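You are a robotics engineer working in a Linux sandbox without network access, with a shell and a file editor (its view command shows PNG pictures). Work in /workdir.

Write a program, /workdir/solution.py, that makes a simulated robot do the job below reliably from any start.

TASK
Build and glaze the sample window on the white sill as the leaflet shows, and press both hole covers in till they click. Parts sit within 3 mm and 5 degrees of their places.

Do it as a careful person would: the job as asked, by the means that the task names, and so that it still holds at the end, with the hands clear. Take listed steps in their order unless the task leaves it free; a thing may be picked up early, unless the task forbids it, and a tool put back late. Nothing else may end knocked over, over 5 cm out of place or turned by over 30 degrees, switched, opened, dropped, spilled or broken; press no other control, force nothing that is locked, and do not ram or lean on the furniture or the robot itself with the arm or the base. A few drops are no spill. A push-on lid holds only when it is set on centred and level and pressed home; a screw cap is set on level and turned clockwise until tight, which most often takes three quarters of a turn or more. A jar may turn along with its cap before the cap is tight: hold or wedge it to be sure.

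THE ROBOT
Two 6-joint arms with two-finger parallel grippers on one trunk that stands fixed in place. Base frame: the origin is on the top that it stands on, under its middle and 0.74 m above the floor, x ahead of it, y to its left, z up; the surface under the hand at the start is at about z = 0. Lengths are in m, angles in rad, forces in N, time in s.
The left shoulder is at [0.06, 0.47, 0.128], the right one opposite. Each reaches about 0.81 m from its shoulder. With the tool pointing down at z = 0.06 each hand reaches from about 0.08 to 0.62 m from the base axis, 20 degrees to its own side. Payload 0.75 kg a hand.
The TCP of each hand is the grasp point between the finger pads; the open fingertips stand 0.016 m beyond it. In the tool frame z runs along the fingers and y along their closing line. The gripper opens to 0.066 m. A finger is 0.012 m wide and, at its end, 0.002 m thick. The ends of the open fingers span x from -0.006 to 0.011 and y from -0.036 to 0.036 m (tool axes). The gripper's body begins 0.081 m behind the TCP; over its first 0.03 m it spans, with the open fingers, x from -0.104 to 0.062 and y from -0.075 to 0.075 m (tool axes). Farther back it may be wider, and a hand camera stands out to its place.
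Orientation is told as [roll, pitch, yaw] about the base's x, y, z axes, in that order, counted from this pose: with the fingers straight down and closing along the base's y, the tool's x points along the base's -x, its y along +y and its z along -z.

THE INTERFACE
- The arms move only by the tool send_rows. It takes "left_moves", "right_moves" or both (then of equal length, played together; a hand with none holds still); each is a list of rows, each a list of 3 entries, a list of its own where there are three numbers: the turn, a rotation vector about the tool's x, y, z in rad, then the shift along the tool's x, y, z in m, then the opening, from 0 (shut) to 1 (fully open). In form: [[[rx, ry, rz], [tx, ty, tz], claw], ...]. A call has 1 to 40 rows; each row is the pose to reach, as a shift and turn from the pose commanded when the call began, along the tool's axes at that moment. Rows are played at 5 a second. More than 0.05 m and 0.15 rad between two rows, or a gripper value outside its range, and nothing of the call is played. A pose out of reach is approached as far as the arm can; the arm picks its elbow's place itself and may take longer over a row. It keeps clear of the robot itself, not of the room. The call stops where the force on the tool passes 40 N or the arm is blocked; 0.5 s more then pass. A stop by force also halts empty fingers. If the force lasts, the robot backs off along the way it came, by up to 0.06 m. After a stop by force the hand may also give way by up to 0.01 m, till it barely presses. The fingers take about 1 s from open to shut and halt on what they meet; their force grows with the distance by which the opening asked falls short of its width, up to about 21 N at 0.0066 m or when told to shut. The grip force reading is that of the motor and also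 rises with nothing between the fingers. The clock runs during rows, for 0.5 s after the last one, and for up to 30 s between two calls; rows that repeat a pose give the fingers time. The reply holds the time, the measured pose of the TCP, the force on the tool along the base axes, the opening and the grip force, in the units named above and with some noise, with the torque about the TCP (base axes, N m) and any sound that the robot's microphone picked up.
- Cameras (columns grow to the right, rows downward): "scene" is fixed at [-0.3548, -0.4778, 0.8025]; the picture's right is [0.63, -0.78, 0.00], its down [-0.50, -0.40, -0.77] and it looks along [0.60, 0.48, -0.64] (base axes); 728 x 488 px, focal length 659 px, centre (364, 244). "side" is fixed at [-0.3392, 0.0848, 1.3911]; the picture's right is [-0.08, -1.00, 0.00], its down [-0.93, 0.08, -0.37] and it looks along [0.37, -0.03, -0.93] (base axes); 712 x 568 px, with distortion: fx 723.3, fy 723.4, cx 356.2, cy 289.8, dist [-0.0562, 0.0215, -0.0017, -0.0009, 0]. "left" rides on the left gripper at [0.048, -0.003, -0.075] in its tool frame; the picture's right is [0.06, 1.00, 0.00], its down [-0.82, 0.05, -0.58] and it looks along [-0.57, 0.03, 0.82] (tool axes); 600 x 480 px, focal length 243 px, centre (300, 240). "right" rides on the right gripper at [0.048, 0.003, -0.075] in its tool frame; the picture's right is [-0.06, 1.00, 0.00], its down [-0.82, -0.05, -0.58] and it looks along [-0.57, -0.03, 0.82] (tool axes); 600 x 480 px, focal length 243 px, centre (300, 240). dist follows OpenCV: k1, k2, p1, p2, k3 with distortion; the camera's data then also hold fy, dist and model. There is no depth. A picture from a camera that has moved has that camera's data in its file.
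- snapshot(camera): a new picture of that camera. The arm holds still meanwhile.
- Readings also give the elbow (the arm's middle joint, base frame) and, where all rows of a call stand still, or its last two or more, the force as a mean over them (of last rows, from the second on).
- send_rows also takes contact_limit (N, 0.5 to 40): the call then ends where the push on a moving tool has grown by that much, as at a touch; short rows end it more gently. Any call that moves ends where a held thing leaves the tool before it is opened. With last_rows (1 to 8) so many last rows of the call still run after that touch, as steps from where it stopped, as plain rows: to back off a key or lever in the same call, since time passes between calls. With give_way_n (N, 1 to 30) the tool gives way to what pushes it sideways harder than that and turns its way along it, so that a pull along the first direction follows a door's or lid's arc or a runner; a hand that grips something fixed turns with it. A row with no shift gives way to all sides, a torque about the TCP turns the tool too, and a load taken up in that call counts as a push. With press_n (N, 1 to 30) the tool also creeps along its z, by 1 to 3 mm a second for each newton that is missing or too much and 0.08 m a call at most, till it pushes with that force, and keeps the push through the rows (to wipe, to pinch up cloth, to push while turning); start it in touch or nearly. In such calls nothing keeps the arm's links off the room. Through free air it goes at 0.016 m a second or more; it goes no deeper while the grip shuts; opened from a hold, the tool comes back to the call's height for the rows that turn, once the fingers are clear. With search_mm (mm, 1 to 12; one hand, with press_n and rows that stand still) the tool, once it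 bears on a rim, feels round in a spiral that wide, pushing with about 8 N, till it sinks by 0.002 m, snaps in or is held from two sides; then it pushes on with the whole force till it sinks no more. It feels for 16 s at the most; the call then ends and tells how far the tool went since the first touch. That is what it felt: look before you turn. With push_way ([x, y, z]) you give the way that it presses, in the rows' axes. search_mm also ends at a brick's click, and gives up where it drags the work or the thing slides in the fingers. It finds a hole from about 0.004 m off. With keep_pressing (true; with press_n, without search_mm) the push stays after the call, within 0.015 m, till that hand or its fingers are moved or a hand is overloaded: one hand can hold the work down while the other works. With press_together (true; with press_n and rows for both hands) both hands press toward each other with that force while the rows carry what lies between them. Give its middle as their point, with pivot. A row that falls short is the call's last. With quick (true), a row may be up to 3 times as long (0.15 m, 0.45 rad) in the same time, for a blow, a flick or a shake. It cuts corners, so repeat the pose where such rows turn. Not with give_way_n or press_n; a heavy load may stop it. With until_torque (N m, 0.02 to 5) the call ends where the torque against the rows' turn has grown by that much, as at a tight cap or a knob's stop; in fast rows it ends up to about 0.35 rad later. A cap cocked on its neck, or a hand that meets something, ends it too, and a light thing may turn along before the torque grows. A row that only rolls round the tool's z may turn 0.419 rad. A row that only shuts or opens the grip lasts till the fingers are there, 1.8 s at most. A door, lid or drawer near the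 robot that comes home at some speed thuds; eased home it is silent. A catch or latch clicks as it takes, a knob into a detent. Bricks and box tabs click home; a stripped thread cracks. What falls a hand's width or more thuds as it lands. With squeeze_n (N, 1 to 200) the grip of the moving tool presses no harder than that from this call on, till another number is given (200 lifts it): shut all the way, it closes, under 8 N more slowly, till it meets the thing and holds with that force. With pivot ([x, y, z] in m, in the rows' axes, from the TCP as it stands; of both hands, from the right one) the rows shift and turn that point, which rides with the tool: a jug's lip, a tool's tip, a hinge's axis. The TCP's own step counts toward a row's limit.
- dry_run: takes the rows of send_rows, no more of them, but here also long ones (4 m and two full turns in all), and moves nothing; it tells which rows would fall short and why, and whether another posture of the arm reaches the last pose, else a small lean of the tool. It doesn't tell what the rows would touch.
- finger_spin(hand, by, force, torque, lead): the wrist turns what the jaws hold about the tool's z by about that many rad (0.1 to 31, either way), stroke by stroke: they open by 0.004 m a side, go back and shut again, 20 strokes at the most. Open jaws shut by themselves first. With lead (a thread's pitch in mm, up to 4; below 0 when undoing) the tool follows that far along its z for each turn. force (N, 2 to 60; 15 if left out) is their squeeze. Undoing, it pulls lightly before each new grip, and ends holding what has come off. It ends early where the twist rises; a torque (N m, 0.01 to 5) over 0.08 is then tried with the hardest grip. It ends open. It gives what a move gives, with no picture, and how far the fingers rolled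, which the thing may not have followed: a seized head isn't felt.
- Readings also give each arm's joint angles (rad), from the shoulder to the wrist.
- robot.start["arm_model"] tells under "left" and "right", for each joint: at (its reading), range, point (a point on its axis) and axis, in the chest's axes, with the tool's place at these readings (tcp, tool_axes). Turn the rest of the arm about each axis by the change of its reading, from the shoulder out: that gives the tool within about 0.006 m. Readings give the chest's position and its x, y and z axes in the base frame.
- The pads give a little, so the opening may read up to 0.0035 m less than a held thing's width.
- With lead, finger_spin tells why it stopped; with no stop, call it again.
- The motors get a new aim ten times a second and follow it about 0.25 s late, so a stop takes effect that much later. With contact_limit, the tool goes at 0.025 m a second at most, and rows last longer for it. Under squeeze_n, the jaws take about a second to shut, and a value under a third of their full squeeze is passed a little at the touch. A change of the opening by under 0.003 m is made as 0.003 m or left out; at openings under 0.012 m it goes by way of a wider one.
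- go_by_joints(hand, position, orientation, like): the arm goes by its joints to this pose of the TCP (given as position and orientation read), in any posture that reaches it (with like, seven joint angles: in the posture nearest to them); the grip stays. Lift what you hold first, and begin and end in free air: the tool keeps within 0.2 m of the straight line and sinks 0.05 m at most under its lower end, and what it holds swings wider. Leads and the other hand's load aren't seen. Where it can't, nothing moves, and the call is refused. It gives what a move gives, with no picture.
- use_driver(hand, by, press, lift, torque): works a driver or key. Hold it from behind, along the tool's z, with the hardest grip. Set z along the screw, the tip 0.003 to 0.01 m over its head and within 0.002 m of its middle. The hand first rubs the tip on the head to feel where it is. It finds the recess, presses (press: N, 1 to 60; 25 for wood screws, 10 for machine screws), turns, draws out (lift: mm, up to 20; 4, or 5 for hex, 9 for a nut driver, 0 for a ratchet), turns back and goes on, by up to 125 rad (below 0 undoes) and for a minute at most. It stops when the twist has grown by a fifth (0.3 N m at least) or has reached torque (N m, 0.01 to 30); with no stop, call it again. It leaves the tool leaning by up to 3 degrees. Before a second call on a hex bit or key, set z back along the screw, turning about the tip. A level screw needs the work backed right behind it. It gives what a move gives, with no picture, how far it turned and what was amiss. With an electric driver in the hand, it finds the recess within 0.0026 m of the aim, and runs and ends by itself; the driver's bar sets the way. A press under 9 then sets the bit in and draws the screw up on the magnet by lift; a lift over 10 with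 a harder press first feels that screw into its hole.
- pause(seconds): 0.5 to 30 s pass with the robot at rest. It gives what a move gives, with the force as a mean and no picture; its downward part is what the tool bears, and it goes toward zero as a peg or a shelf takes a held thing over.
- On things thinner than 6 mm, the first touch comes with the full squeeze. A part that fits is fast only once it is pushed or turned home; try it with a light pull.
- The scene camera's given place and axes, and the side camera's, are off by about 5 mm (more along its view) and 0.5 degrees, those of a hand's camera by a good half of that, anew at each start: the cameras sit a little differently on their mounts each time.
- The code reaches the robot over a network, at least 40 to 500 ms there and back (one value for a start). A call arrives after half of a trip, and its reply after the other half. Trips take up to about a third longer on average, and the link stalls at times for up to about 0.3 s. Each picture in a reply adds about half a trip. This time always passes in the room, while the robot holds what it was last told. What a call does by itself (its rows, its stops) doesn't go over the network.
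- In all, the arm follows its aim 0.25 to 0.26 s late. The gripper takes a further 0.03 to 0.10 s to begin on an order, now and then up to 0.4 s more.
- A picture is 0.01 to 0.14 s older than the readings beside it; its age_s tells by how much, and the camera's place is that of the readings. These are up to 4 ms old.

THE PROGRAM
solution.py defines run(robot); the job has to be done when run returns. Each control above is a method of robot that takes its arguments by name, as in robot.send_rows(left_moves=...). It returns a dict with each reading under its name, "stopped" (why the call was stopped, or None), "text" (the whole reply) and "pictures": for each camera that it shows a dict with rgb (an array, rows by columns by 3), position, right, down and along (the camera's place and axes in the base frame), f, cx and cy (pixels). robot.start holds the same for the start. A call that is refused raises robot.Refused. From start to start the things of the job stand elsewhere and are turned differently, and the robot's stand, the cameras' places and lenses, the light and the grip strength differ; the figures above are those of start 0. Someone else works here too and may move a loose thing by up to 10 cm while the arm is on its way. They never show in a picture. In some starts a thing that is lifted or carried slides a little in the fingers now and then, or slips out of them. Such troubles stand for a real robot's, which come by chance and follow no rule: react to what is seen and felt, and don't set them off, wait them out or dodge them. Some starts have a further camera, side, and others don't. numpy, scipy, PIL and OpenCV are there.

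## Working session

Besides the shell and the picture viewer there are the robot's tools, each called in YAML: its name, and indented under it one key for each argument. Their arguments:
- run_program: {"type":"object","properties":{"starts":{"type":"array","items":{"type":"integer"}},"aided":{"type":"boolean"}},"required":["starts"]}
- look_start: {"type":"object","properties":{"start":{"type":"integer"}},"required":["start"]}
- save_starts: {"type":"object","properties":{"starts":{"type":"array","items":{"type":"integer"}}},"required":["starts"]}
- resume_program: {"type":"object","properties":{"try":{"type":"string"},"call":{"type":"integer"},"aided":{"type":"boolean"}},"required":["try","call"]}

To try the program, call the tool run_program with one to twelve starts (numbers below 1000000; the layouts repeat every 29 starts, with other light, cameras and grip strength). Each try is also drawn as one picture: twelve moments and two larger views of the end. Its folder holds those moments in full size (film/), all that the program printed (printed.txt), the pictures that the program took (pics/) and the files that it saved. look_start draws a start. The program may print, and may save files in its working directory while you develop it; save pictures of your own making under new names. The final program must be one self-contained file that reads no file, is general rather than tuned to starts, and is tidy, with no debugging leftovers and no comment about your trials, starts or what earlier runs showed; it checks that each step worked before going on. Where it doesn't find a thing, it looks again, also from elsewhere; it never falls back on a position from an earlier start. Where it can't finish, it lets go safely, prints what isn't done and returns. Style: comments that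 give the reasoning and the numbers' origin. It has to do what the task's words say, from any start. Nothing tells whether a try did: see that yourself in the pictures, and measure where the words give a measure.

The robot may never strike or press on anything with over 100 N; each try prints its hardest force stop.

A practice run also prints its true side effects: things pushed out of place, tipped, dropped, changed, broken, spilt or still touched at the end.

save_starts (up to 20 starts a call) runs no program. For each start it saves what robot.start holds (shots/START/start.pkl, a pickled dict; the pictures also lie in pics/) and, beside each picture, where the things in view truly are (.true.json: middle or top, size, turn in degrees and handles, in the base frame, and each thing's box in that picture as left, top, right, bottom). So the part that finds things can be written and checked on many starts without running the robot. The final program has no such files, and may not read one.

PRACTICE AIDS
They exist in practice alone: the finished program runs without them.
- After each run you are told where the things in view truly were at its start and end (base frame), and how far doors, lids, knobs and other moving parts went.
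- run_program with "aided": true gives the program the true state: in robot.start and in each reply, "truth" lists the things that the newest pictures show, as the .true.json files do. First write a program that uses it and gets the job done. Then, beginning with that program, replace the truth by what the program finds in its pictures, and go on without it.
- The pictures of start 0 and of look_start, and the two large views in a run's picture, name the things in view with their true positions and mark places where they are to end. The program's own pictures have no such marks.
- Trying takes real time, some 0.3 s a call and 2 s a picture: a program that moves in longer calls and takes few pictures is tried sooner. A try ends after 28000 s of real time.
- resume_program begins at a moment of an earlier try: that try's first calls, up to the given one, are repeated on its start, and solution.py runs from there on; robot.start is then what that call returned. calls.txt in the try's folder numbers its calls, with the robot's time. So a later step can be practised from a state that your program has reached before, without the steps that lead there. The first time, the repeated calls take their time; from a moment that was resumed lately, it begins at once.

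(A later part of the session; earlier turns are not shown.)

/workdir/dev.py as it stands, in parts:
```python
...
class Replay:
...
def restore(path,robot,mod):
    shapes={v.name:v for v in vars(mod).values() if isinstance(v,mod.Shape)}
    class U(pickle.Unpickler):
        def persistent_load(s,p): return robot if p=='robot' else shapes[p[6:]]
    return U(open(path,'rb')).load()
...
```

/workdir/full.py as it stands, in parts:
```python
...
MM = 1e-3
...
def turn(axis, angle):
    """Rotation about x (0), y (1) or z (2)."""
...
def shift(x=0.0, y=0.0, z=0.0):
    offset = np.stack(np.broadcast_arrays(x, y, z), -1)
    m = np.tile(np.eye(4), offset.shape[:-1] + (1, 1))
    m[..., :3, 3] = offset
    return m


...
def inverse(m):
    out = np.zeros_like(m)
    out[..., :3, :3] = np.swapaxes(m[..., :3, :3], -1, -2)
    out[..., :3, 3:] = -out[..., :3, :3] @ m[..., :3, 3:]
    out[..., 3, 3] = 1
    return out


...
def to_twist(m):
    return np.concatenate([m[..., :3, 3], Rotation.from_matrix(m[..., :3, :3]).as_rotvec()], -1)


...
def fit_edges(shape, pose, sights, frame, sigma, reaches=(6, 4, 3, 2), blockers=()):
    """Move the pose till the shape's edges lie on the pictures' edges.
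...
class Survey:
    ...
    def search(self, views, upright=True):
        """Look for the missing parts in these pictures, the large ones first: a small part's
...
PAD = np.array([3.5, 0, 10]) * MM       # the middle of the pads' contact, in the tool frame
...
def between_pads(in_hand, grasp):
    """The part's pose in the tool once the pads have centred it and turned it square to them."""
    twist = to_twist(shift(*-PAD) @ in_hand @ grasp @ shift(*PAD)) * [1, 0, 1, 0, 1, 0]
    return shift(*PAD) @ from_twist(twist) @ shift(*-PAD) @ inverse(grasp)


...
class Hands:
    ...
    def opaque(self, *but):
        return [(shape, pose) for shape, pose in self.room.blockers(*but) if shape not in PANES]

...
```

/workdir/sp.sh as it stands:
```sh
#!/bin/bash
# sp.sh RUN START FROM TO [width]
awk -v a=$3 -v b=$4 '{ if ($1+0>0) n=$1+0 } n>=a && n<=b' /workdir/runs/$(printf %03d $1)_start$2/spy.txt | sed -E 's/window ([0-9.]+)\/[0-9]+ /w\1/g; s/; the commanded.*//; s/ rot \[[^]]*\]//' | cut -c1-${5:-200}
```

```bash
cd /workdir && cp -r src old/src_041 && cat > u1.py <<'EOF'
# merits by slide at the first look of each pane / post carry
import sys,re,glob,os,dev,numpy as np,time
import full
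from full import *
kind=sys.argv[1]; runs=[os.path.basename(d) for a in sys.argv[2:] for d in sorted(glob.glob('/workdir/runs/'+a))]
old=Hands.see_held
def probe(s,arm,near=None,watched=False,headroom=1.0,guided=False):
    thing,sights=arm.holding,s.sights(arm,near,watched)
    tool, blockers = sights[0][1] @ inverse(arm.mount), s.opaque(thing)
    pads = tool @ shift(*PAD); pads = pads @ turn(1, np.arctan2(-pads[2, 0], -pads[2, 2]))
    square = inverse(pads) @ tool @ between_pads(thing.in_hand, thing.grasp)
    sigma = np.array([(2 if watched else 0.7) * MM, 0.5 * MM, 2 * MM, 0.007, 0.04, 0.01])
    f0=fit_edges(thing.shape, pads @ square, sights, pads, sigma * [1, 1, 0.5, 1, 0.4, 1], (4, 3, 2), blockers)
    out=[]; t0=time.time()
    for sl in (0,5,10,15,20,25,30,35):
        f=fit_edges(thing.shape, pads @ shift(z=sl*MM) @ square, sights, pads, sigma, (10, 7, 5, 3, 2), blockers)
        out.append('%3.0f:%.2f'%(to_twist(inverse(pads) @ f.pose @ inverse(square))[2]*1e3,f.merit))
    print(run,robot.n,thing.shape.name[:5],'W' if watched else '-','clear %.2f f0 %.2f |'%(thing.clearness,f0.merit),' '.join(out),'%.1fs'%(time.time()-t0),flush=True)
    raise dev.End('')
Hands.see_held=probe
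for run in runs:
    d='/workdir/runs/'+run
    for l in open(d+'/spy.txt'):
        m=re.match(r'(\d+) PLAN (.*?) (left|right) from',l)
        if m and re.search(kind,m.group(2)) and 'direct' in l:
            n=max(int(f[-7:-4]) for f in glob.glob(d+'/s[0-9][0-9][0-9].pkl') if int(f[-7:-4])<=int(m.group(1)))
            robot=dev.Replay(d,n=n); job=dev.restore(d+'/s%03d.pkl'%n,robot,full)
            try: job.run()
            except dev.End as e:
                if str(e): print(run,n,e)
EOF
export OMP_NUM_THREADS=1; (timeout 550 python u1.py pane '040_*' > /tmp/u1a.txt 2>&1 &) ; timeout 550 python u1.py pane '041_*' > /tmp/u1b.txt 2>&1; sleep 5; cat /tmp/u1a.txt /tmp/u1b.txt | cut -c1-150
```

```text
040_start101 360 green W clear 0.84 f0 0.62 |   2:0.85   2:0.85   2:0.86   7:0.55  18:0.53  25:0.47  30:0.47  35:0.48 0.3s
040_start101 394 blue  W clear 0.91 f0 0.63 |   2:0.81   3:0.59  11:0.51  17:0.52  22:0.56  26:0.50  32:0.49  37:0.47 0.3s
040_start102 385 green W clear 0.90 f0 0.55 |   1:0.56   4:0.65   4:0.64   9:0.52  21:0.44  25:0.56  29:0.45  34:0.47 0.3s
040_start102 422 blue  W clear 0.91 f0 0.90 |  -0:0.90  -0:0.90   3:0.59  21:0.68  21:0.66  22:0.61  27:0.62  34:0.59 0.3s
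040_start103 381 green W clear 0.92 f0 0.83 |   2:0.85   2:0.85   2:0.86  11:0.45  17:0.48  22:0.43  28:0.41  35:0.43 0.3s
040_start103 418 blue  W clear 0.86 f0 0.87 |   0:0.88   0:0.88   2:0.63  14:0.55  18:0.61  24:0.58  31:0.59  36:0.56 0.3s
040_start104 451 green W clear 0.88 f0 0.66 |   2:0.73   4:0.68   4:0.69   4:0.65  19:0.48  23:0.52  31:0.50  33:0.47 0.3s
040_start104 488 blue  W clear 0.87 f0 0.75 |   1:0.77   2:0.78   2:0.78  11:0.45  19:0.44  23:0.44  31:0.45  35:0.38 0.3s
040_start105 386 green W clear 0.79 f0 0.94 |   3:0.77   4:0.81   4:0.82   7:0.73  13:0.68  24:0.61  31:0.60  34:0.60 0.3s
040_start105 424 blue  W clear 0.92 f0 0.71 |   3:0.77   3:0.79   6:0.60  12:0.57  20:0.48  26:0.57  27:0.57  34:0.53 0.3s
040_start106 366 green W clear 0.91 f0 0.54 |   3:0.65   4:0.73   4:0.75   9:0.52  19:0.42  20:0.45  29:0.31  39:0.42 0.3s
040_start106 400 blue  W clear 0.90 f0 0.90 |   1:0.90   1:0.89   5:0.57  12:0.40  18:0.48  22:0.36  34:0.44  34:0.49 0.3s
040_start107 321 green W clear 0.93 f0 0.77 |   4:0.73   4:0.75   4:0.75  15:0.49  17:0.51  24:0.46  30:0.46  33:0.50 0.3s
040_start107 355 blue  W clear 0.87 f0 0.91 |  -0:0.91  -0:0.91  11:0.63  15:0.63  21:0.63  26:0.62  27:0.60  38:0.50 0.3s
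040_start108 451 green W clear 0.86 f0 0.84 |   3:0.77   4:0.77   4:0.77   9:0.63  17:0.54  24:0.55  26:0.58  30:0.51 0.3s
040_start108 488 blue  W clear 0.89 f0 0.91 |  -0:0.91  -0:0.91   2:0.59  16:0.42  18:0.47  23:0.45  28:0.40  36:0.42 0.3s
040_start109 367 green W clear 0.90 f0 0.57 |   4:0.74   4:0.72   4:0.77   4:0.77  16:0.37  24:0.41  30:0.34  34:0.34 0.3s
040_start109 405 blue  W clear 0.89 f0 0.80 |   1:0.80   1:0.81   9:0.63  16:0.61  21:0.61  25:0.53  30:0.46  36:0.47 0.3s
040_start36 386 green W clear 0.81 f0 0.82 |  -0:0.75  -0:0.75   8:0.50   8:0.55  14:0.49  24:0.45  31:0.44  35:0.43 0.3s
040_start36 421 blue  W clear 0.84 f0 0.84 |   0:0.85   1:0.74   8:0.59  13:0.62  23:0.64  24:0.63  25:0.58  37:0.57 0.3s
040_start38 452 green W clear 0.88 f0 0.80 |   1:0.68   4:0.68   4:0.68  16:0.44  19:0.54  24:0.53  31:0.44  33:0.51 0.4s
040_start38 490 blue  W clear 0.87 f0 0.61 |   2:0.85   2:0.85   2:0.85  18:0.75  18:0.75  27:0.64  29:0.63  34:0.56 0.3s
040_start43 359 green W clear 0.88 f0 0.83 |   3:0.83   3:0.84   3:0.84   3:0.87  17:0.44  26:0.41  30:0.42  36:0.39 0.3s
040_start43 393 blue  W clear 0.95 f0 0.46 |   6:0.82   7:0.76   8:0.86   8:0.86  20:0.58  24:0.60  26:0.54  37:0.49 0.3s
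041_start110 393 green W clear 0.84 f0 0.91 |   2:0.89   2:0.89   8:0.59   9:0.61  23:0.30  28:0.37  33:0.43  38:0.46 0.3s
041_start110 427 blue  W clear 0.81 f0 0.88 |   1:0.76   1:0.76  15:0.50  18:0.63  18:0.63  24:0.47  30:0.51  36:0.53 0.3s
041_start111 418 green W clear 0.93 f0 0.71 |   3:0.70   3:0.70   3:0.70   5:0.55  17:0.43  24:0.42  29:0.39  35:0.39 0.3s
041_start111 455 blue  W clear 0.79 f0 0.92 |   0:0.93   0:0.93   5:0.62  13:0.55  18:0.43  25:0.48  30:0.41  33:0.43 0.2s
041_start112 578 green W clear 0.82 f0 0.79 |   2:0.73   2:0.73   2:0.73  11:0.52  19:0.53  23:0.52  27:0.46  37:0.44 0.3s
041_start112 615 blue  W clear 0.94 f0 0.63 |   2:0.81   2:0.81  10:0.52  12:0.50  18:0.43  26:0.39  29:0.41  33:0.29 0.2s
041_start113 318 green W clear 0.95 f0 0.70 |   3:0.77   3:0.77   3:0.78   3:0.78  20:0.50  25:0.50  32:0.51  34:0.52 0.3s
041_start113 352 blue  W clear 0.89 f0 0.75 |   1:0.76   1:0.77   7:0.57  16:0.51  23:0.59  24:0.58  33:0.51  36:0.42 0.3s
041_start114 406 green W clear 0.92 f0 0.69 |   2:0.68   2:0.68   3:0.67   3:0.70  20:0.49  24:0.48  29:0.44  36:0.44 0.3s
041_start114 444 blue  W clear 0.92 f0 0.89 |   1:0.77   2:0.79   2:0.80  12:0.55  21:0.53  24:0.50  29:0.48  35:0.45 0.3s
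041_start114 481 blue  W clear 0.76 f0 0.71 |   1:0.69   1:0.68   3:0.59   8:0.51  20:0.50  25:0.48  26:0.47  35:0.47 0.4s
041_start115 438 green W clear 0.90 f0 0.75 |   1:0.79   2:0.72  10:0.56  11:0.57  21:0.50  23:0.50  29:0.41  35:0.41 0.4s
041_start115 475 blue  W clear 0.81 f0 0.59 |   1:0.57   6:0.61  12:0.51  16:0.53  23:0.55  25:0.58  33:0.78  37:0.79 0.4s
041_start115 492 blue  W clear 0.57 f0 0.77 |   3:0.78   3:0.79   8:0.68  13:0.54  18:0.48  26:0.50  29:0.52  34:0.49 0.4s
041_start116 365 green W clear 0.81 f0 0.70 |   3:0.68   3:0.67   4:0.68  10:0.46  19:0.40  23:0.41  30:0.44  33:0.44 0.3s
041_start116 400 blue  W clear 0.91 f0 0.68 |   3:0.89   3:0.89   3:0.89  12:0.57  15:0.44  27:0.40  28:0.47  37:0.46 0.3s
041_start117 359 green W clear 0.84 f0 0.83 |   0:0.82   0:0.82   0:0.82   9:0.62  20:0.52  26:0.50  30:0.33  35:0.35 0.4s
041_start117 397 blue  W clear 0.72 f0 0.85 |   1:0.85   1:0.86   8:0.62  14:0.56  25:0.61  28:0.61  31:0.57  35:0.47 0.3s
041_start118 344 green W clear 0.86 f0 0.83 |   3:0.83   3:0.83   3:0.84   3:0.82  19:0.33  26:0.38  29:0.41  36:0.42 0.3s
041_start118 382 blue  W clear 0.91 f0 0.82 |   1:0.82   2:0.67   9:0.57  15:0.55  20:0.54  20:0.55  32:0.42  35:0.35 0.2s
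041_start119 400 green W clear 0.80 f0 0.83 |   3:0.78   3:0.77   3:0.77  14:0.66  17:0.64  24:0.59  30:0.58  34:0.57 0.4s
041_start119 434 blue  W clear 0.88 f0 0.77 |   0:0.77   0:0.78   7:0.55  15:0.60  16:0.62  27:0.55  27:0.51  35:0.53 0.3s
041_start120 505 green W clear 0.91 f0 0.88 |   1:0.88   1:0.88   1:0.88  12:0.50  20:0.50  25:0.50  30:0.51  37:0.55 0.3s
041_start120 540 blue  W clear 0.78 f0 0.85 |   0:0.84   0:0.85   9:0.72  14:0.73  18:0.65  27:0.66  31:0.49  36:0.50 0.3s
041_start121 360 green W clear 0.85 f0 0.79 |   2:0.83   2:0.83   3:0.66  12:0.51  19:0.43  25:0.42  29:0.43  37:0.46 0.3s
041_start121 397 blue  W clear 0.91 f0 0.70 |   2:0.74   2:0.74   9:0.56   9:0.54  22:0.54  26:0.42  28:0.35  35:0.33 0.3s
041_start121 401 blue  W clear 0.83 f0 0.50 |   0:0.52   4:0.77   4:0.76  11:0.41  13:0.40  24:0.33  24:0.32  32:0.30 0.3s
```

```bash
cd /workdir && ./sp.sh 41 121 383 412 230; echo ==========; ./sp.sh 41 112 392 425 230; echo =======;  ./sp.sh 41 112 670 682 230
```

```text
  383 seated w0.69[1.0 -0.2 0.0] w0.73[0.4 -1.1 1.0] green  0.76/191 [0.1 -0.0 0.3 0.1 -0.5 -0.3] 
  truth [0.342, 0.059, 0.092] yaw -90.0 tilt 0 [0.043, 0.141]
383 PLAN blue pane left from [434. 313.  56.] tilt -37/-38 w 6 pad [14.0 0.0 84.0] cost 4.8 direct (0s, t=518)
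  384 r to [ 340. -452.  292.]  
  385 l to [433. 265. 145.]  
  386 _loose blue p 0.89/105 [0.4 -0.4 0.3 -0.1 -0.2 -0.1] 
  387 l dz -24.2 miss [0.9 0.9 -0.0] Fz -0  
  388 l dz -11.1 miss [0.6 -0.1 0.5] Fz -1  
  389 l dz -8.4 miss [0.2 -0.0 1.5] Fz -2  
  390 _loose blue p 0.91/122 [0.1 -0.8 1.0 0.1 0.1 0.0] 
  392 grip 0.0 -> 5.5 moved [0.0 0.1 0.0] 
  393 l dz 35.0 miss [-1.4 0.9 -4.5] Fz -9  
  394 l to [ 341. -102.  254.]  
  395 r to [ 208. -113.  198.]  
  397 held w0.90[0.0 -0.9 -1.4] w0.84[0.8 0.7 -0.4] blue p 0.74/173 [-1.6 -0.3 1.7 0.9 -0.2 0.2] slid [-0.3 2.3 -0.2] AT [-0.3 1.9 116.3 0.3 0.0 -0.4] TRUE [  1   1 115] t1
397 TROUBLE the blue pane has shifted too far in the fingers
  398 l to [449. -37. 143.]  
  399 r to [ 372. -103.  163.]  
  401 held blue p 0.77/213 [0.1 -0.1 -1.0 0.2 3.5 0.1] slid [2.8 2.9 3.5]
  402 l dz -22.9 miss [-0.1 0.8 -3.1] Fz 3  
  403 l dz -6.9 miss [-0.5 0.4 -3.5] Fz 1  
  404 l dz -5.5 miss [0.6 -0.3 1.0] Fz 3  
  406 grip 20.5 -> 20.5 moved [-0.7 -0.9 1.3] 
  407 l dz 33.9 miss [1.0 -0.6 4.8] Fz 0  
  408 _loose blue p 0.83/94 [0.0 0.9 1.1 0.2 -0.0 0.3] 
408 PLAN blue pane right from [450. -59.  50.] tilt 8/8 w 6 pad [0.0 0.0 62.0] cost 0.1 direct (0s, t=560)
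  409 l to [340. 448. 289.]  
  411 r to [452. -70. 120.]  
  412 _loose blue p 0.78/150 [0.4 -1.1 -0.2 -0.1 -0.0 -0.0] 
==========
  392 held w0.87[-1.1 0.4 0.1] settin 0.93/104 [-0.0 0.0 0.0 -0.0 0.0 0.3] slid [-0.0 0.0 0.0] AT [-0.2 -0.2 0.2 -0.0 -0.3 -0.3] TRUE [0 0 0] t0
  394 grip 29.5 -> 29.2 moved [0.3 -0.4 0.0] 
  395 l dz 38.9 miss [-1.9 -0.3 -0.6] Fz -6  
  396 seated w0.84[-1.1 0.3 0.5] settin 0.83/89 [-0.1 -0.1 0.9 0.0 -0.1 -0.3] 
  truth [0.341, -0.082, 0.044] yaw -90.0 tilt 0 [0.035, 0.053]
396 PLAN setting block 4 right from [430.  24.   9.] tilt -15/-15 w 26 pad [0.0 -5.5 13.0] cost 1.2 direct (1s, t=381)
  397 l to [341. 451. 290.]  
  398 r to [429.  20.  70.]  
  399 _loose settin 0.91/106 [-1.5 -1.1 0.4 0.1 -0.1 -0.2] 
  400 r dz -22.2 miss [0.7 -0.2 0.3] Fz 4  
  401 r dz -13.8 miss [1.3 0.7 2.1] Fz 3  
  402 r dz -11.8 miss [-0.9 -2.0 -0.9] Fz 0  
  403 _loose settin 0.90/136 [0.1 0.0 -0.5 0.0 -0.1 -0.0] 
  405 grip 0.0 -> 25.4 moved [-0.3 0.1 -3.5] 
  406 r dz 15.0 miss [0.1 0.0 -2.9] Fz -8  
  407 r to [ 343. -152.  100.]  
  408 held w0.79[0.0 -0.4 0.4] settin 0.87/94 [-0.3 0.0 -0.1 0.0 0.2 -0.0] slid [-0.3 -0.0 0.2] AT [0.6 2.3 44.3 1.0 -0.7 0.0] TRUE [ 1  2 44] t1
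408 INTRUSION 3.8
408 TROUBLE the setting block 4 has shifted too far in the fingers
  410 r to [ 119. -269.   63.]  
  411 held settin 0.88/95 [0.1 -0.0 2.0 0.1 -3.6 -0.1] slid [0.6 1.9 -3.6]
  412 r dz -18.8 miss [0.2 -0.2 -0.2] Fz 5  
  413 r dz -9.8 miss [0.7 -0.1 -0.3] Fz 6  
  414 r dz -8.7 miss [-0.2 0.2 0.8] Fz 6  
  416 grip 40.2 -> 40.1 moved [1.2 -0.2 -0.6] 
  417 r dz 44.1 miss [0.1 -0.3 -0.5] Fz -8  
  418 _loose settin 0.90/99 [0.4 -1.0 1.4 -0.0 0.0 -1.0] 
=======
  670 r dz -9.4 miss [-0.0 -0.1 -0.3] Fz 4  
  671 _loose hole c 0.14/6 [-1.0 0.0 0.1 0.0 -0.0 -0.3] 
  673 grip 35.0 -> 34.6 moved [-0.7 0.1 0.2] 
  674 r dz 45.0 miss [0.6 0.8 -0.9] Fz -7  
674 TROUBLE the hole cover is not where it was
  675 r to [ 410. -327.  178.]  
  677 r to [ 403. -335.  181.]  
  679 r to [ 409. -339.  186.]  
680 search 3 views 2s: hole co [ 415 -391    9] up1.0
680 fallen 0s same
680 PLAN left hole cover right from [ 415. -391.    9.] tilt -0/-0 w 21 pad [0.0 0.0 14.0] cost 2.0 [210.  30.] (2s, t=787)
  681 r to [ 415. -393.   76.]  
  682 _loose hole c 0.88/19 [0.5 -0.3 0.1 -0.0 0.0 -0.3] 
```

```bash
cd /workdir && ./sp.sh 41 112 660 690 200; python -c "
import cv2,numpy as np,glob
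fs=[f for f in sorted(glob.glob('runs/041_start112/o6[678]*.jpg')) if 664<=int(f[-7:-4])<=687]; print(fs)
ims=[cv2.imread(f)[250:750,300:900] for f in fs[:4]]
while len(ims)<4: ims.append(ims[0]*0)
cv2.imwrite('v/m.png',np.vstack([np.hstack(ims[i:i+2]) for i in (0,2)]))"
```

```text
  661 grip 48.6 -> 48.6 moved [-0.0 -0.0 0.4] 
  662 r dz 44.6 miss [-0.2 -0.3 6.1] Fz -6  
  664 seated w0.96[-0.7 1.0 -2.8] w0.77[-1.2 0.6 0.4] head r 0.83/587 [-0.3 0.0 0.2 -0.0 -0.2 0.0] 
  truth [0.341, -0.029, 0.148] yaw -90.0 tilt 0 [0.129, 0.166]
664 PLAN left hole cover right from [ 407. -335.    8.] tilt -0/-0 w 21 pad [0.0 0.0 14.0] cost 2.0 [210.  30.] (2s, t=761)
  665 l to [342. 452. 294.]  
  666 r to [ 411. -336.   82.]  
  667 _loose hole c 0.97/21 [1.5 0.2 -0.1 -0.0 -0.0 0.1] 
  668 r dz -33.4 miss [-0.0 -0.2 1.0] Fz 4  
  669 r dz -15.0 miss [-0.2 -0.3 -0.6] Fz 4  
  670 r dz -9.4 miss [-0.0 -0.1 -0.3] Fz 4  
  671 _loose hole c 0.14/6 [-1.0 0.0 0.1 0.0 -0.0 -0.3] 
  673 grip 35.0 -> 34.6 moved [-0.7 0.1 0.2] 
  674 r dz 45.0 miss [0.6 0.8 -0.9] Fz -7  
674 TROUBLE the hole cover is not where it was
  675 r to [ 410. -327.  178.]  
  677 r to [ 403. -335.  181.]  
  679 r to [ 409. -339.  186.]  
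680 search 3 views 2s: hole co [ 415 -391    9] up1.0
680 fallen 0s same
680 PLAN left hole cover right from [ 415. -391.    9.] tilt -0/-0 w 21 pad [0.0 0.0 14.0] cost 2.0 [210.  30.] (2s, t=787)
  681 r to [ 415. -393.   76.]  
  682 _loose hole c 0.88/19 [0.5 -0.3 0.1 -0.0 0.0 -0.3] 
  683 r dz -27.8 miss [-0.9 1.6 0.9] Fz 4  
  684 r dz -14.9 miss [0.2 0.5 0.5] Fz 5  
  685 r dz -10.5 miss [0.2 0.8 -0.3] Fz 5  
  686 _loose hole c 0.92/41 [0.2 -0.5 -0.2 0.0 0.0 0.5] 
  688 grip 0.0 -> 19.4 moved [-0.6 -0.7 -0.3] 
  689 r dz 15.0 miss [-0.4 -0.7 -1.0] Fz -8  
['runs/041_start112/o664.jpg', 'runs/041_start112/o667.jpg', 'runs/041_start112/o671.jpg', 'runs/041_start112/o682.jpg', 'runs/041_start112/o686.jpg']
```

View /workdir/v/m.png

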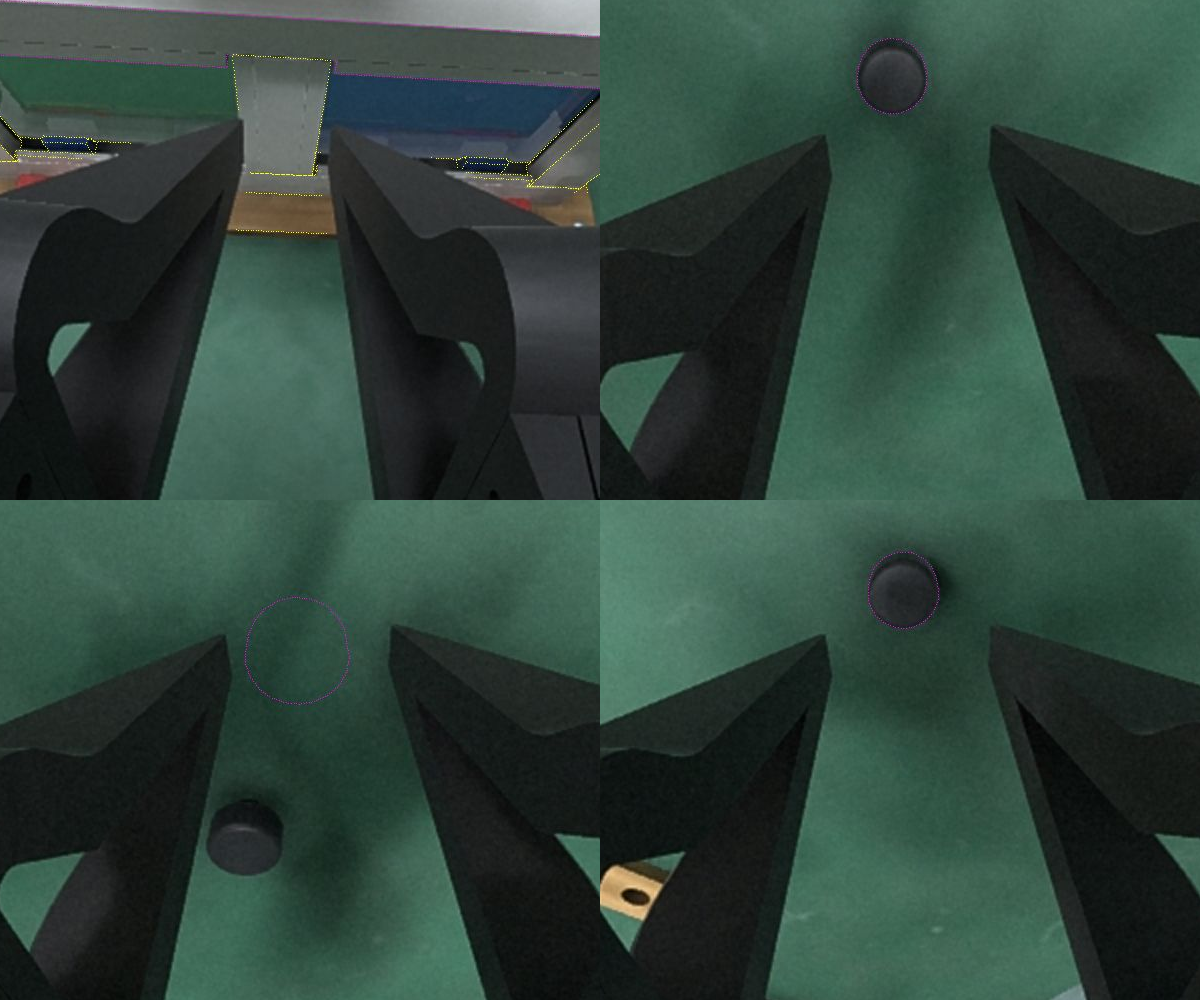

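```bash
cd /workdir && export OMP_NUM_THREADS=1; (timeout 550 python u1.py 'stile|mullion|spigot' '040_*' > /tmp/u1a.txt 2>&1 &) ; timeout 550 python u1.py 'stile|mullion|spigot' '041_*' > /tmp/u1b.txt 2>&1; sleep 15; python - <<'EOF'
import re
n=0
for l in open('/tmp/u1a.txt').readlines()+open('/tmp/u1b.txt').readlines():
    if '|' not in l: print(l[:100].rstrip()); continue
    n+=1
    c,f0=map(float,re.search(r'clear (\S+) f0 (\S+)',l).groups())
    fs=[(float(a),float(b)) for a,b in re.findall(r'(-?\d+):(\d\.\d+)',l)]
    near=max([f0]+[m for s,m in fs if abs(s)<5]); far=max([0]+[m for s,m in fs if s>22])
    if far>near-0.12 or f0<0.8*c: print(l[:150].rstrip())
print(n)
EOF
```

```text
040_start101 86 spigo - clear 0.90 f0 0.23 |  -3:0.36   8:0.47  14:0.84  15:0.83  15:0.67  24:0.36  27:0.34  35:0.27 0.1s
040_start104 374 stile - clear 0.77 f0 0.57 |   2:0.79   2:0.79   8:0.48  14:0.42  19:0.41  25:0.42  32:0.42  32:0.42 0.2s
040_start105 123 spigo - clear 0.90 f0 0.42 |   1:0.54   5:0.70  10:0.56  14:0.41  20:0.40  24:0.51  31:0.39  35:0.30 0.1s
040_start108 86 spigo - clear 0.89 f0 0.71 |  -0:0.71   0:0.71   7:0.31  19:0.41  20:0.40  21:0.42  31:0.38  32:0.40 0.1s
040_start36 91 spigo - clear 0.87 f0 0.29 |   4:0.82   4:0.81   9:0.47  19:0.45  19:0.46  27:0.41  28:0.39  39:0.27 0.1s
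040_start36 358 mulli - clear 0.82 f0 0.60 |   3:0.86   3:0.85  10:0.42  14:0.51  21:0.47  25:0.42  29:0.37  36:0.40 0.2s
040_start38 91 spigo - clear 0.88 f0 0.52 |   3:0.90   4:0.64   9:0.57  15:0.44  21:0.46  22:0.45  31:0.35  35:0.32 0.1s
040_start38 375 stile - clear 0.78 f0 0.45 |   2:0.46   3:0.78   3:0.78   9:0.49  20:0.35  25:0.33  29:0.30  34:0.25 0.2s
040_start43 332 mulli - clear 0.79 f0 0.35 |   0:0.33  10:0.43  12:0.47  19:0.88  19:0.88  19:0.88  29:0.39  31:0.36 0.2s
041_start110 317 stile - clear 0.71 f0 0.40 |   3:0.86   3:0.86   8:0.37  13:0.29  22:0.31  23:0.31  30:0.28  36:0.25 0.2s
041_start119 320 stile - clear 0.83 f0 0.63 |   3:0.87   3:0.87  12:0.42  15:0.39  19:0.37  24:0.31  29:0.20  35:0.23 0.2s
041_start120 86 spigo - clear 0.76 f0 0.25 |   3:0.40   8:0.46  14:0.72  15:0.77  20:0.25  28:0.34  28:0.33  36:0.33 0.1s
041_start121 115 spigo - clear 0.85 f0 0.54 |   3:0.93   4:0.94   4:0.92  13:0.47  18:0.33  24:0.34  30:0.30  35:0.31 0.1s
041_start121 282 stile - clear 0.83 f0 0.43 |   3:0.67   3:0.83  11:0.39  13:0.35  18:0.28  21:0.33  28:0.20  34:0.16 0.2s
144
```

```bash
cd /workdir && cat src/40_arm.py
```

```text
# ---------------------------------------------------------------------------
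# The arms
# ---------------------------------------------------------------------------

FULL_GAP = 0.066
# The hand cameras' nominal places in the tool frame, as the start pictures give them.
MOUNTS = {'left': from_twist([0.0476, -0.0028, -0.0755, -0.4901, -0.4616, 1.4592]),
          'right': from_twist([0.0476, 0.0028, -0.0755, -0.4691, -0.4981, 1.5740])}


class Link:
    """The robot, with its newest readings."""

    def __init__(self, robot):
        self.robot, self.readings = robot, robot.start
        self.clicks = 0     # how many have been heard so far

    def call(self, name, **arguments):
        try:
            reply = getattr(self.robot, name)(**arguments)
        except self.robot.Refused as refusal:
            raise Trouble(f'{name} was refused: {refusal}') from refusal
        if 'left_position' in reply:
            self.readings = reply
        self.clicks += bool(re.search('snap|click', str(reply.get('heard'))))
        return reply


class Arm:
    """One arm. Poses and joints are true ones unless they are called read or aim: the true
    joints are the read ones plus offsets, which calibration finds."""

    def __init__(self, link, side):
        self.link, self.side = link, side
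        start = link.robot.start
        self.shoulder = np.add(start['chest position'], start['arm_model'][side]['point'][1]).round(3)
        self.offsets = np.zeros(6)
        self.mount = MOUNTS[side]
        # A picture's camera place differs from the tool's reading by a fixed shift.
        seen = given_pose(start['pictures'][side]) @ inverse(MOUNTS[side])
        self.camera_bias = shift(*(self.read_pose() - seen)[:3, 3])
        self.start_afresh()
        self.opening = FULL_GAP
        self.holding = None

    def start_afresh(self):
        """At the start and after a stop, the robot aims at where the hand is read."""
        self.aim = self.read_joints()
        self.lag = np.zeros(6)      # by how much the joints would rest behind the aim without friction
        self.doubt = 10.0           # the variance of lag, in units of one move's scatter

    def reading(self, name):
        return self.link.readings[f'{self.side}_{name}']

    @property
    def gap(self):
        return self.reading('finger_gap')

    def read_pose(self):
        pose = shift(*self.reading('position'))
        pose[:3, :3] = Rotation.from_euler('xyz', self.reading('orientation')).as_matrix()
        return pose @ TOOL_DOWN

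    def read_joints(self):
        q = solve_joints(self.shoulder, self.read_pose())
        if np.isnan(q).any():       # fully stretched: the coarser joint readings will do
            q = np.array(self.reading('joint angles'))[[0, 1, 3, 4, 5, 6]]
            q = q * ([-1, 1, 1, -1, 1, -1] if self.side == 'left' else 1)
        return q

    def joints_for_camera(self, camera):
        q = solve_joints(self.shoulder, self.camera_bias @ camera @ inverse(MOUNTS[self.side]))
        return self.read_joints() if np.isnan(q).any() else q

    def joints(self):
        return self.read_joints() + self.offsets

    def pose(self):
        return forward(self.shoulder, self.joints())

    def solve(self, tool):
        return solve_joints(self.shoulder, tool)

    def look(self):
        return View(self.link.call('snapshot', camera=self.side)['pictures'][self.side], self)

    def dead_band(self):
        """How far each joint's aim must lead it before friction lets it move (rad), measured with
        small steps in free air. The shoulder's friction grows with its load, so with the reach."""
        reach = norm((apply(self.pose(), [0, 0, -HAND_LENGTH]) - self.shoulder)[:2])
        return np.array([2.6, max(30 * reach, 6.0), 7.0, 3.0, 3.6, 2.7]) * 1e-3

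    def rows(self, aims):
        poses = inverse(forward(self.shoulder, self.aim)) @ forward(self.shoulder, aims)
        claw = float(np.clip(self.opening / FULL_GAP, 0, 1))
        return [[twist[3:].tolist(), twist[:3].tolist(), claw] for twist in to_twist(poses)]

    def in_steps(self, aims):
        """The aims, with more in between where a row would be longer than the robot allows
        (0.05 m, 0.15 rad): after a hard push the last aim lies far from where the hand is."""
        path = np.vstack([self.aim, aims])
        poses = forward(self.shoulder, path)
        steps = to_twist(inverse(poses[:-1]) @ poses[1:])
        counts = np.maximum(norm(steps[:, :3]) / 0.045, norm(steps[:, 3:]) / 0.14).astype(int) + 1
        return np.vstack([np.linspace(a, b, count + 1)[1:] for a, b, count in zip(path, path[1:], counts)])

    def play(self, aims, free=True, **options):
        """Send rows of aimed joints; tells why the robot stopped, if it did.

        A move that ends free of touch tells the lag. Each move also scatters by about 0.6 mm,
        which must not be chased, so the lag is averaged over the moves in one posture."""
        aims = self.in_steps(aims)
        for first in range(0, len(aims), 40):
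            part = aims[first:first + 40]
            expected = before = self.read_joints()
            reply = self.link.call('send_rows', **{f'{self.side}_moves': self.rows(part)}, **options)
            if reply['stopped'] or 'out of reach' in reply['text']:
                self.start_afresh()
                return reply['stopped'] or 'out of reach'
            self.aim, band = part[-1], self.dead_band()
            for rest in part - self.lag:
                expected = np.clip(expected, rest - band, rest + band)
            self.doubt += 0.2 + (norm(expected - before) / 0.15) ** 2
            if free:
                self.lag = self.lag + (expected - self.read_joints()) * self.doubt / (self.doubt + 1)
                self.doubt /= self.doubt + 1
        return None

    def allowed(self, goal):
        """Whether the robot, which keeps its own distance from its foot, would go down to this
        pose. The aim leads the hand by some millimetres, so it is asked for a little more."""
        inward = self.shoulder[:2] - goal[:2, 3]
        if norm(inward) > 0.21:
            return True
        beyond = shift(*(inward / norm(inward) * 3 * MM), np.array([0.2, 0.1, -3 * MM]))
        over = self.solve(beyond @ goal) - self.offsets
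        if np.isnan(over).any():
            return False
        aims = np.vstack([np.linspace(self.aim, over[0], 14)[1:], over[1:]])
        reply = self.link.call('dry_run', **{f'{self.side}_moves': self.rows(aims)})
        short = re.search(r'fall short: row ([\d, ]+)', reply['text'])
        return not short or str(len(aims)) not in re.findall(r'\d+', short.group(1))

    def follow(self, path, speed=0.03):
        """Move through these joints with at most speed metres a row, easing in and out."""
        path = np.vstack([self.aim, np.asarray(path) - self.offsets + self.lag])
        fine = np.vstack([np.linspace(a, b, 8, endpoint=False) for a, b in zip(path, path[1:])] + [path[-1]])
        poses = forward(self.shoulder, fine)
        steps = to_twist(inverse(poses[:-1]) @ poses[1:])
        # A row may turn 0.15 rad; 0.12 leaves room for the bends between the fine steps.
        rows = np.maximum.reduce([norm(steps[:, :3]) / speed, norm(steps[:, 3:]) / 0.12,
                                  np.abs(np.diff(fine, axis=0)).max(1) / 0.12]) + 1e-6
        along = np.r_[0, np.cumsum(rows)]
        for count in range(1, 400):
            pace = np.minimum(np.minimum(np.arange(1, count + 1), np.arange(count, 0, -1)) / 2.5, 1)
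            if pace.sum() >= along[-1]:
                break
        marks = np.cumsum(pace) / pace.sum() * along[-1]
        return self.play(np.stack([np.interp(marks, along, fine[:, j]) for j in range(6)], 1))

    def grip(self, opening):
        """Take the strain off the joints, so that the hand stays put, then move the fingers."""
        self.play([self.read_joints() + self.lag], free=False)
        self.opening = float(np.clip(opening, 0, FULL_GAP))
        self.play([self.aim], free=False)

    def glide(self, goal, pace=0.012, **options):
        """Straight to goal from where the hand has got to, with each joint's lag and dead band
        made up for."""
        pose, q = self.pose(), self.joints()
        twist = to_twist(inverse(pose) @ goal)
        count = int(max(norm(twist[:3]) / pace, norm(twist[3:]) / 0.06)) + 1
        steps = self.solve(pose @ from_twist(np.linspace(0, twist, count + 1)[1:])) - q
        if np.isnan(steps).any() or np.abs(np.diff(steps, axis=0, prepend=0)).max() > 0.4:
            return 'out of reach'
        push = self.dead_band() * np.clip(steps / 0.002, -1, 1)
        return self.play(self.read_joints() + self.lag + steps + push, **options)

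    def stir(self, goal, radius):
        """Sink slowly onto goal while circling. Joints that keep moving don't stick, so a chamfer
        can guide what is held under a light push."""
        share = np.arange(1, 41) / 40
        circle = radius * ramp(share, 1, 0.8) * np.exp(2j * np.pi * 6 * share)
        height = (self.pose() - goal)[2, 3] * ramp(share, 0.8, 0)
        steps = self.solve(shift(circle.real, circle.imag, height) @ goal) - self.joints()
        if np.isnan(steps).any() or np.abs(steps).max() > 0.4:
            return 'out of reach'
        push = self.dead_band() * np.clip(np.diff(steps, axis=0, prepend=0) / 0.0008, -1, 1)
        return self.play(self.read_joints() + self.lag + steps + push, free=False)
```

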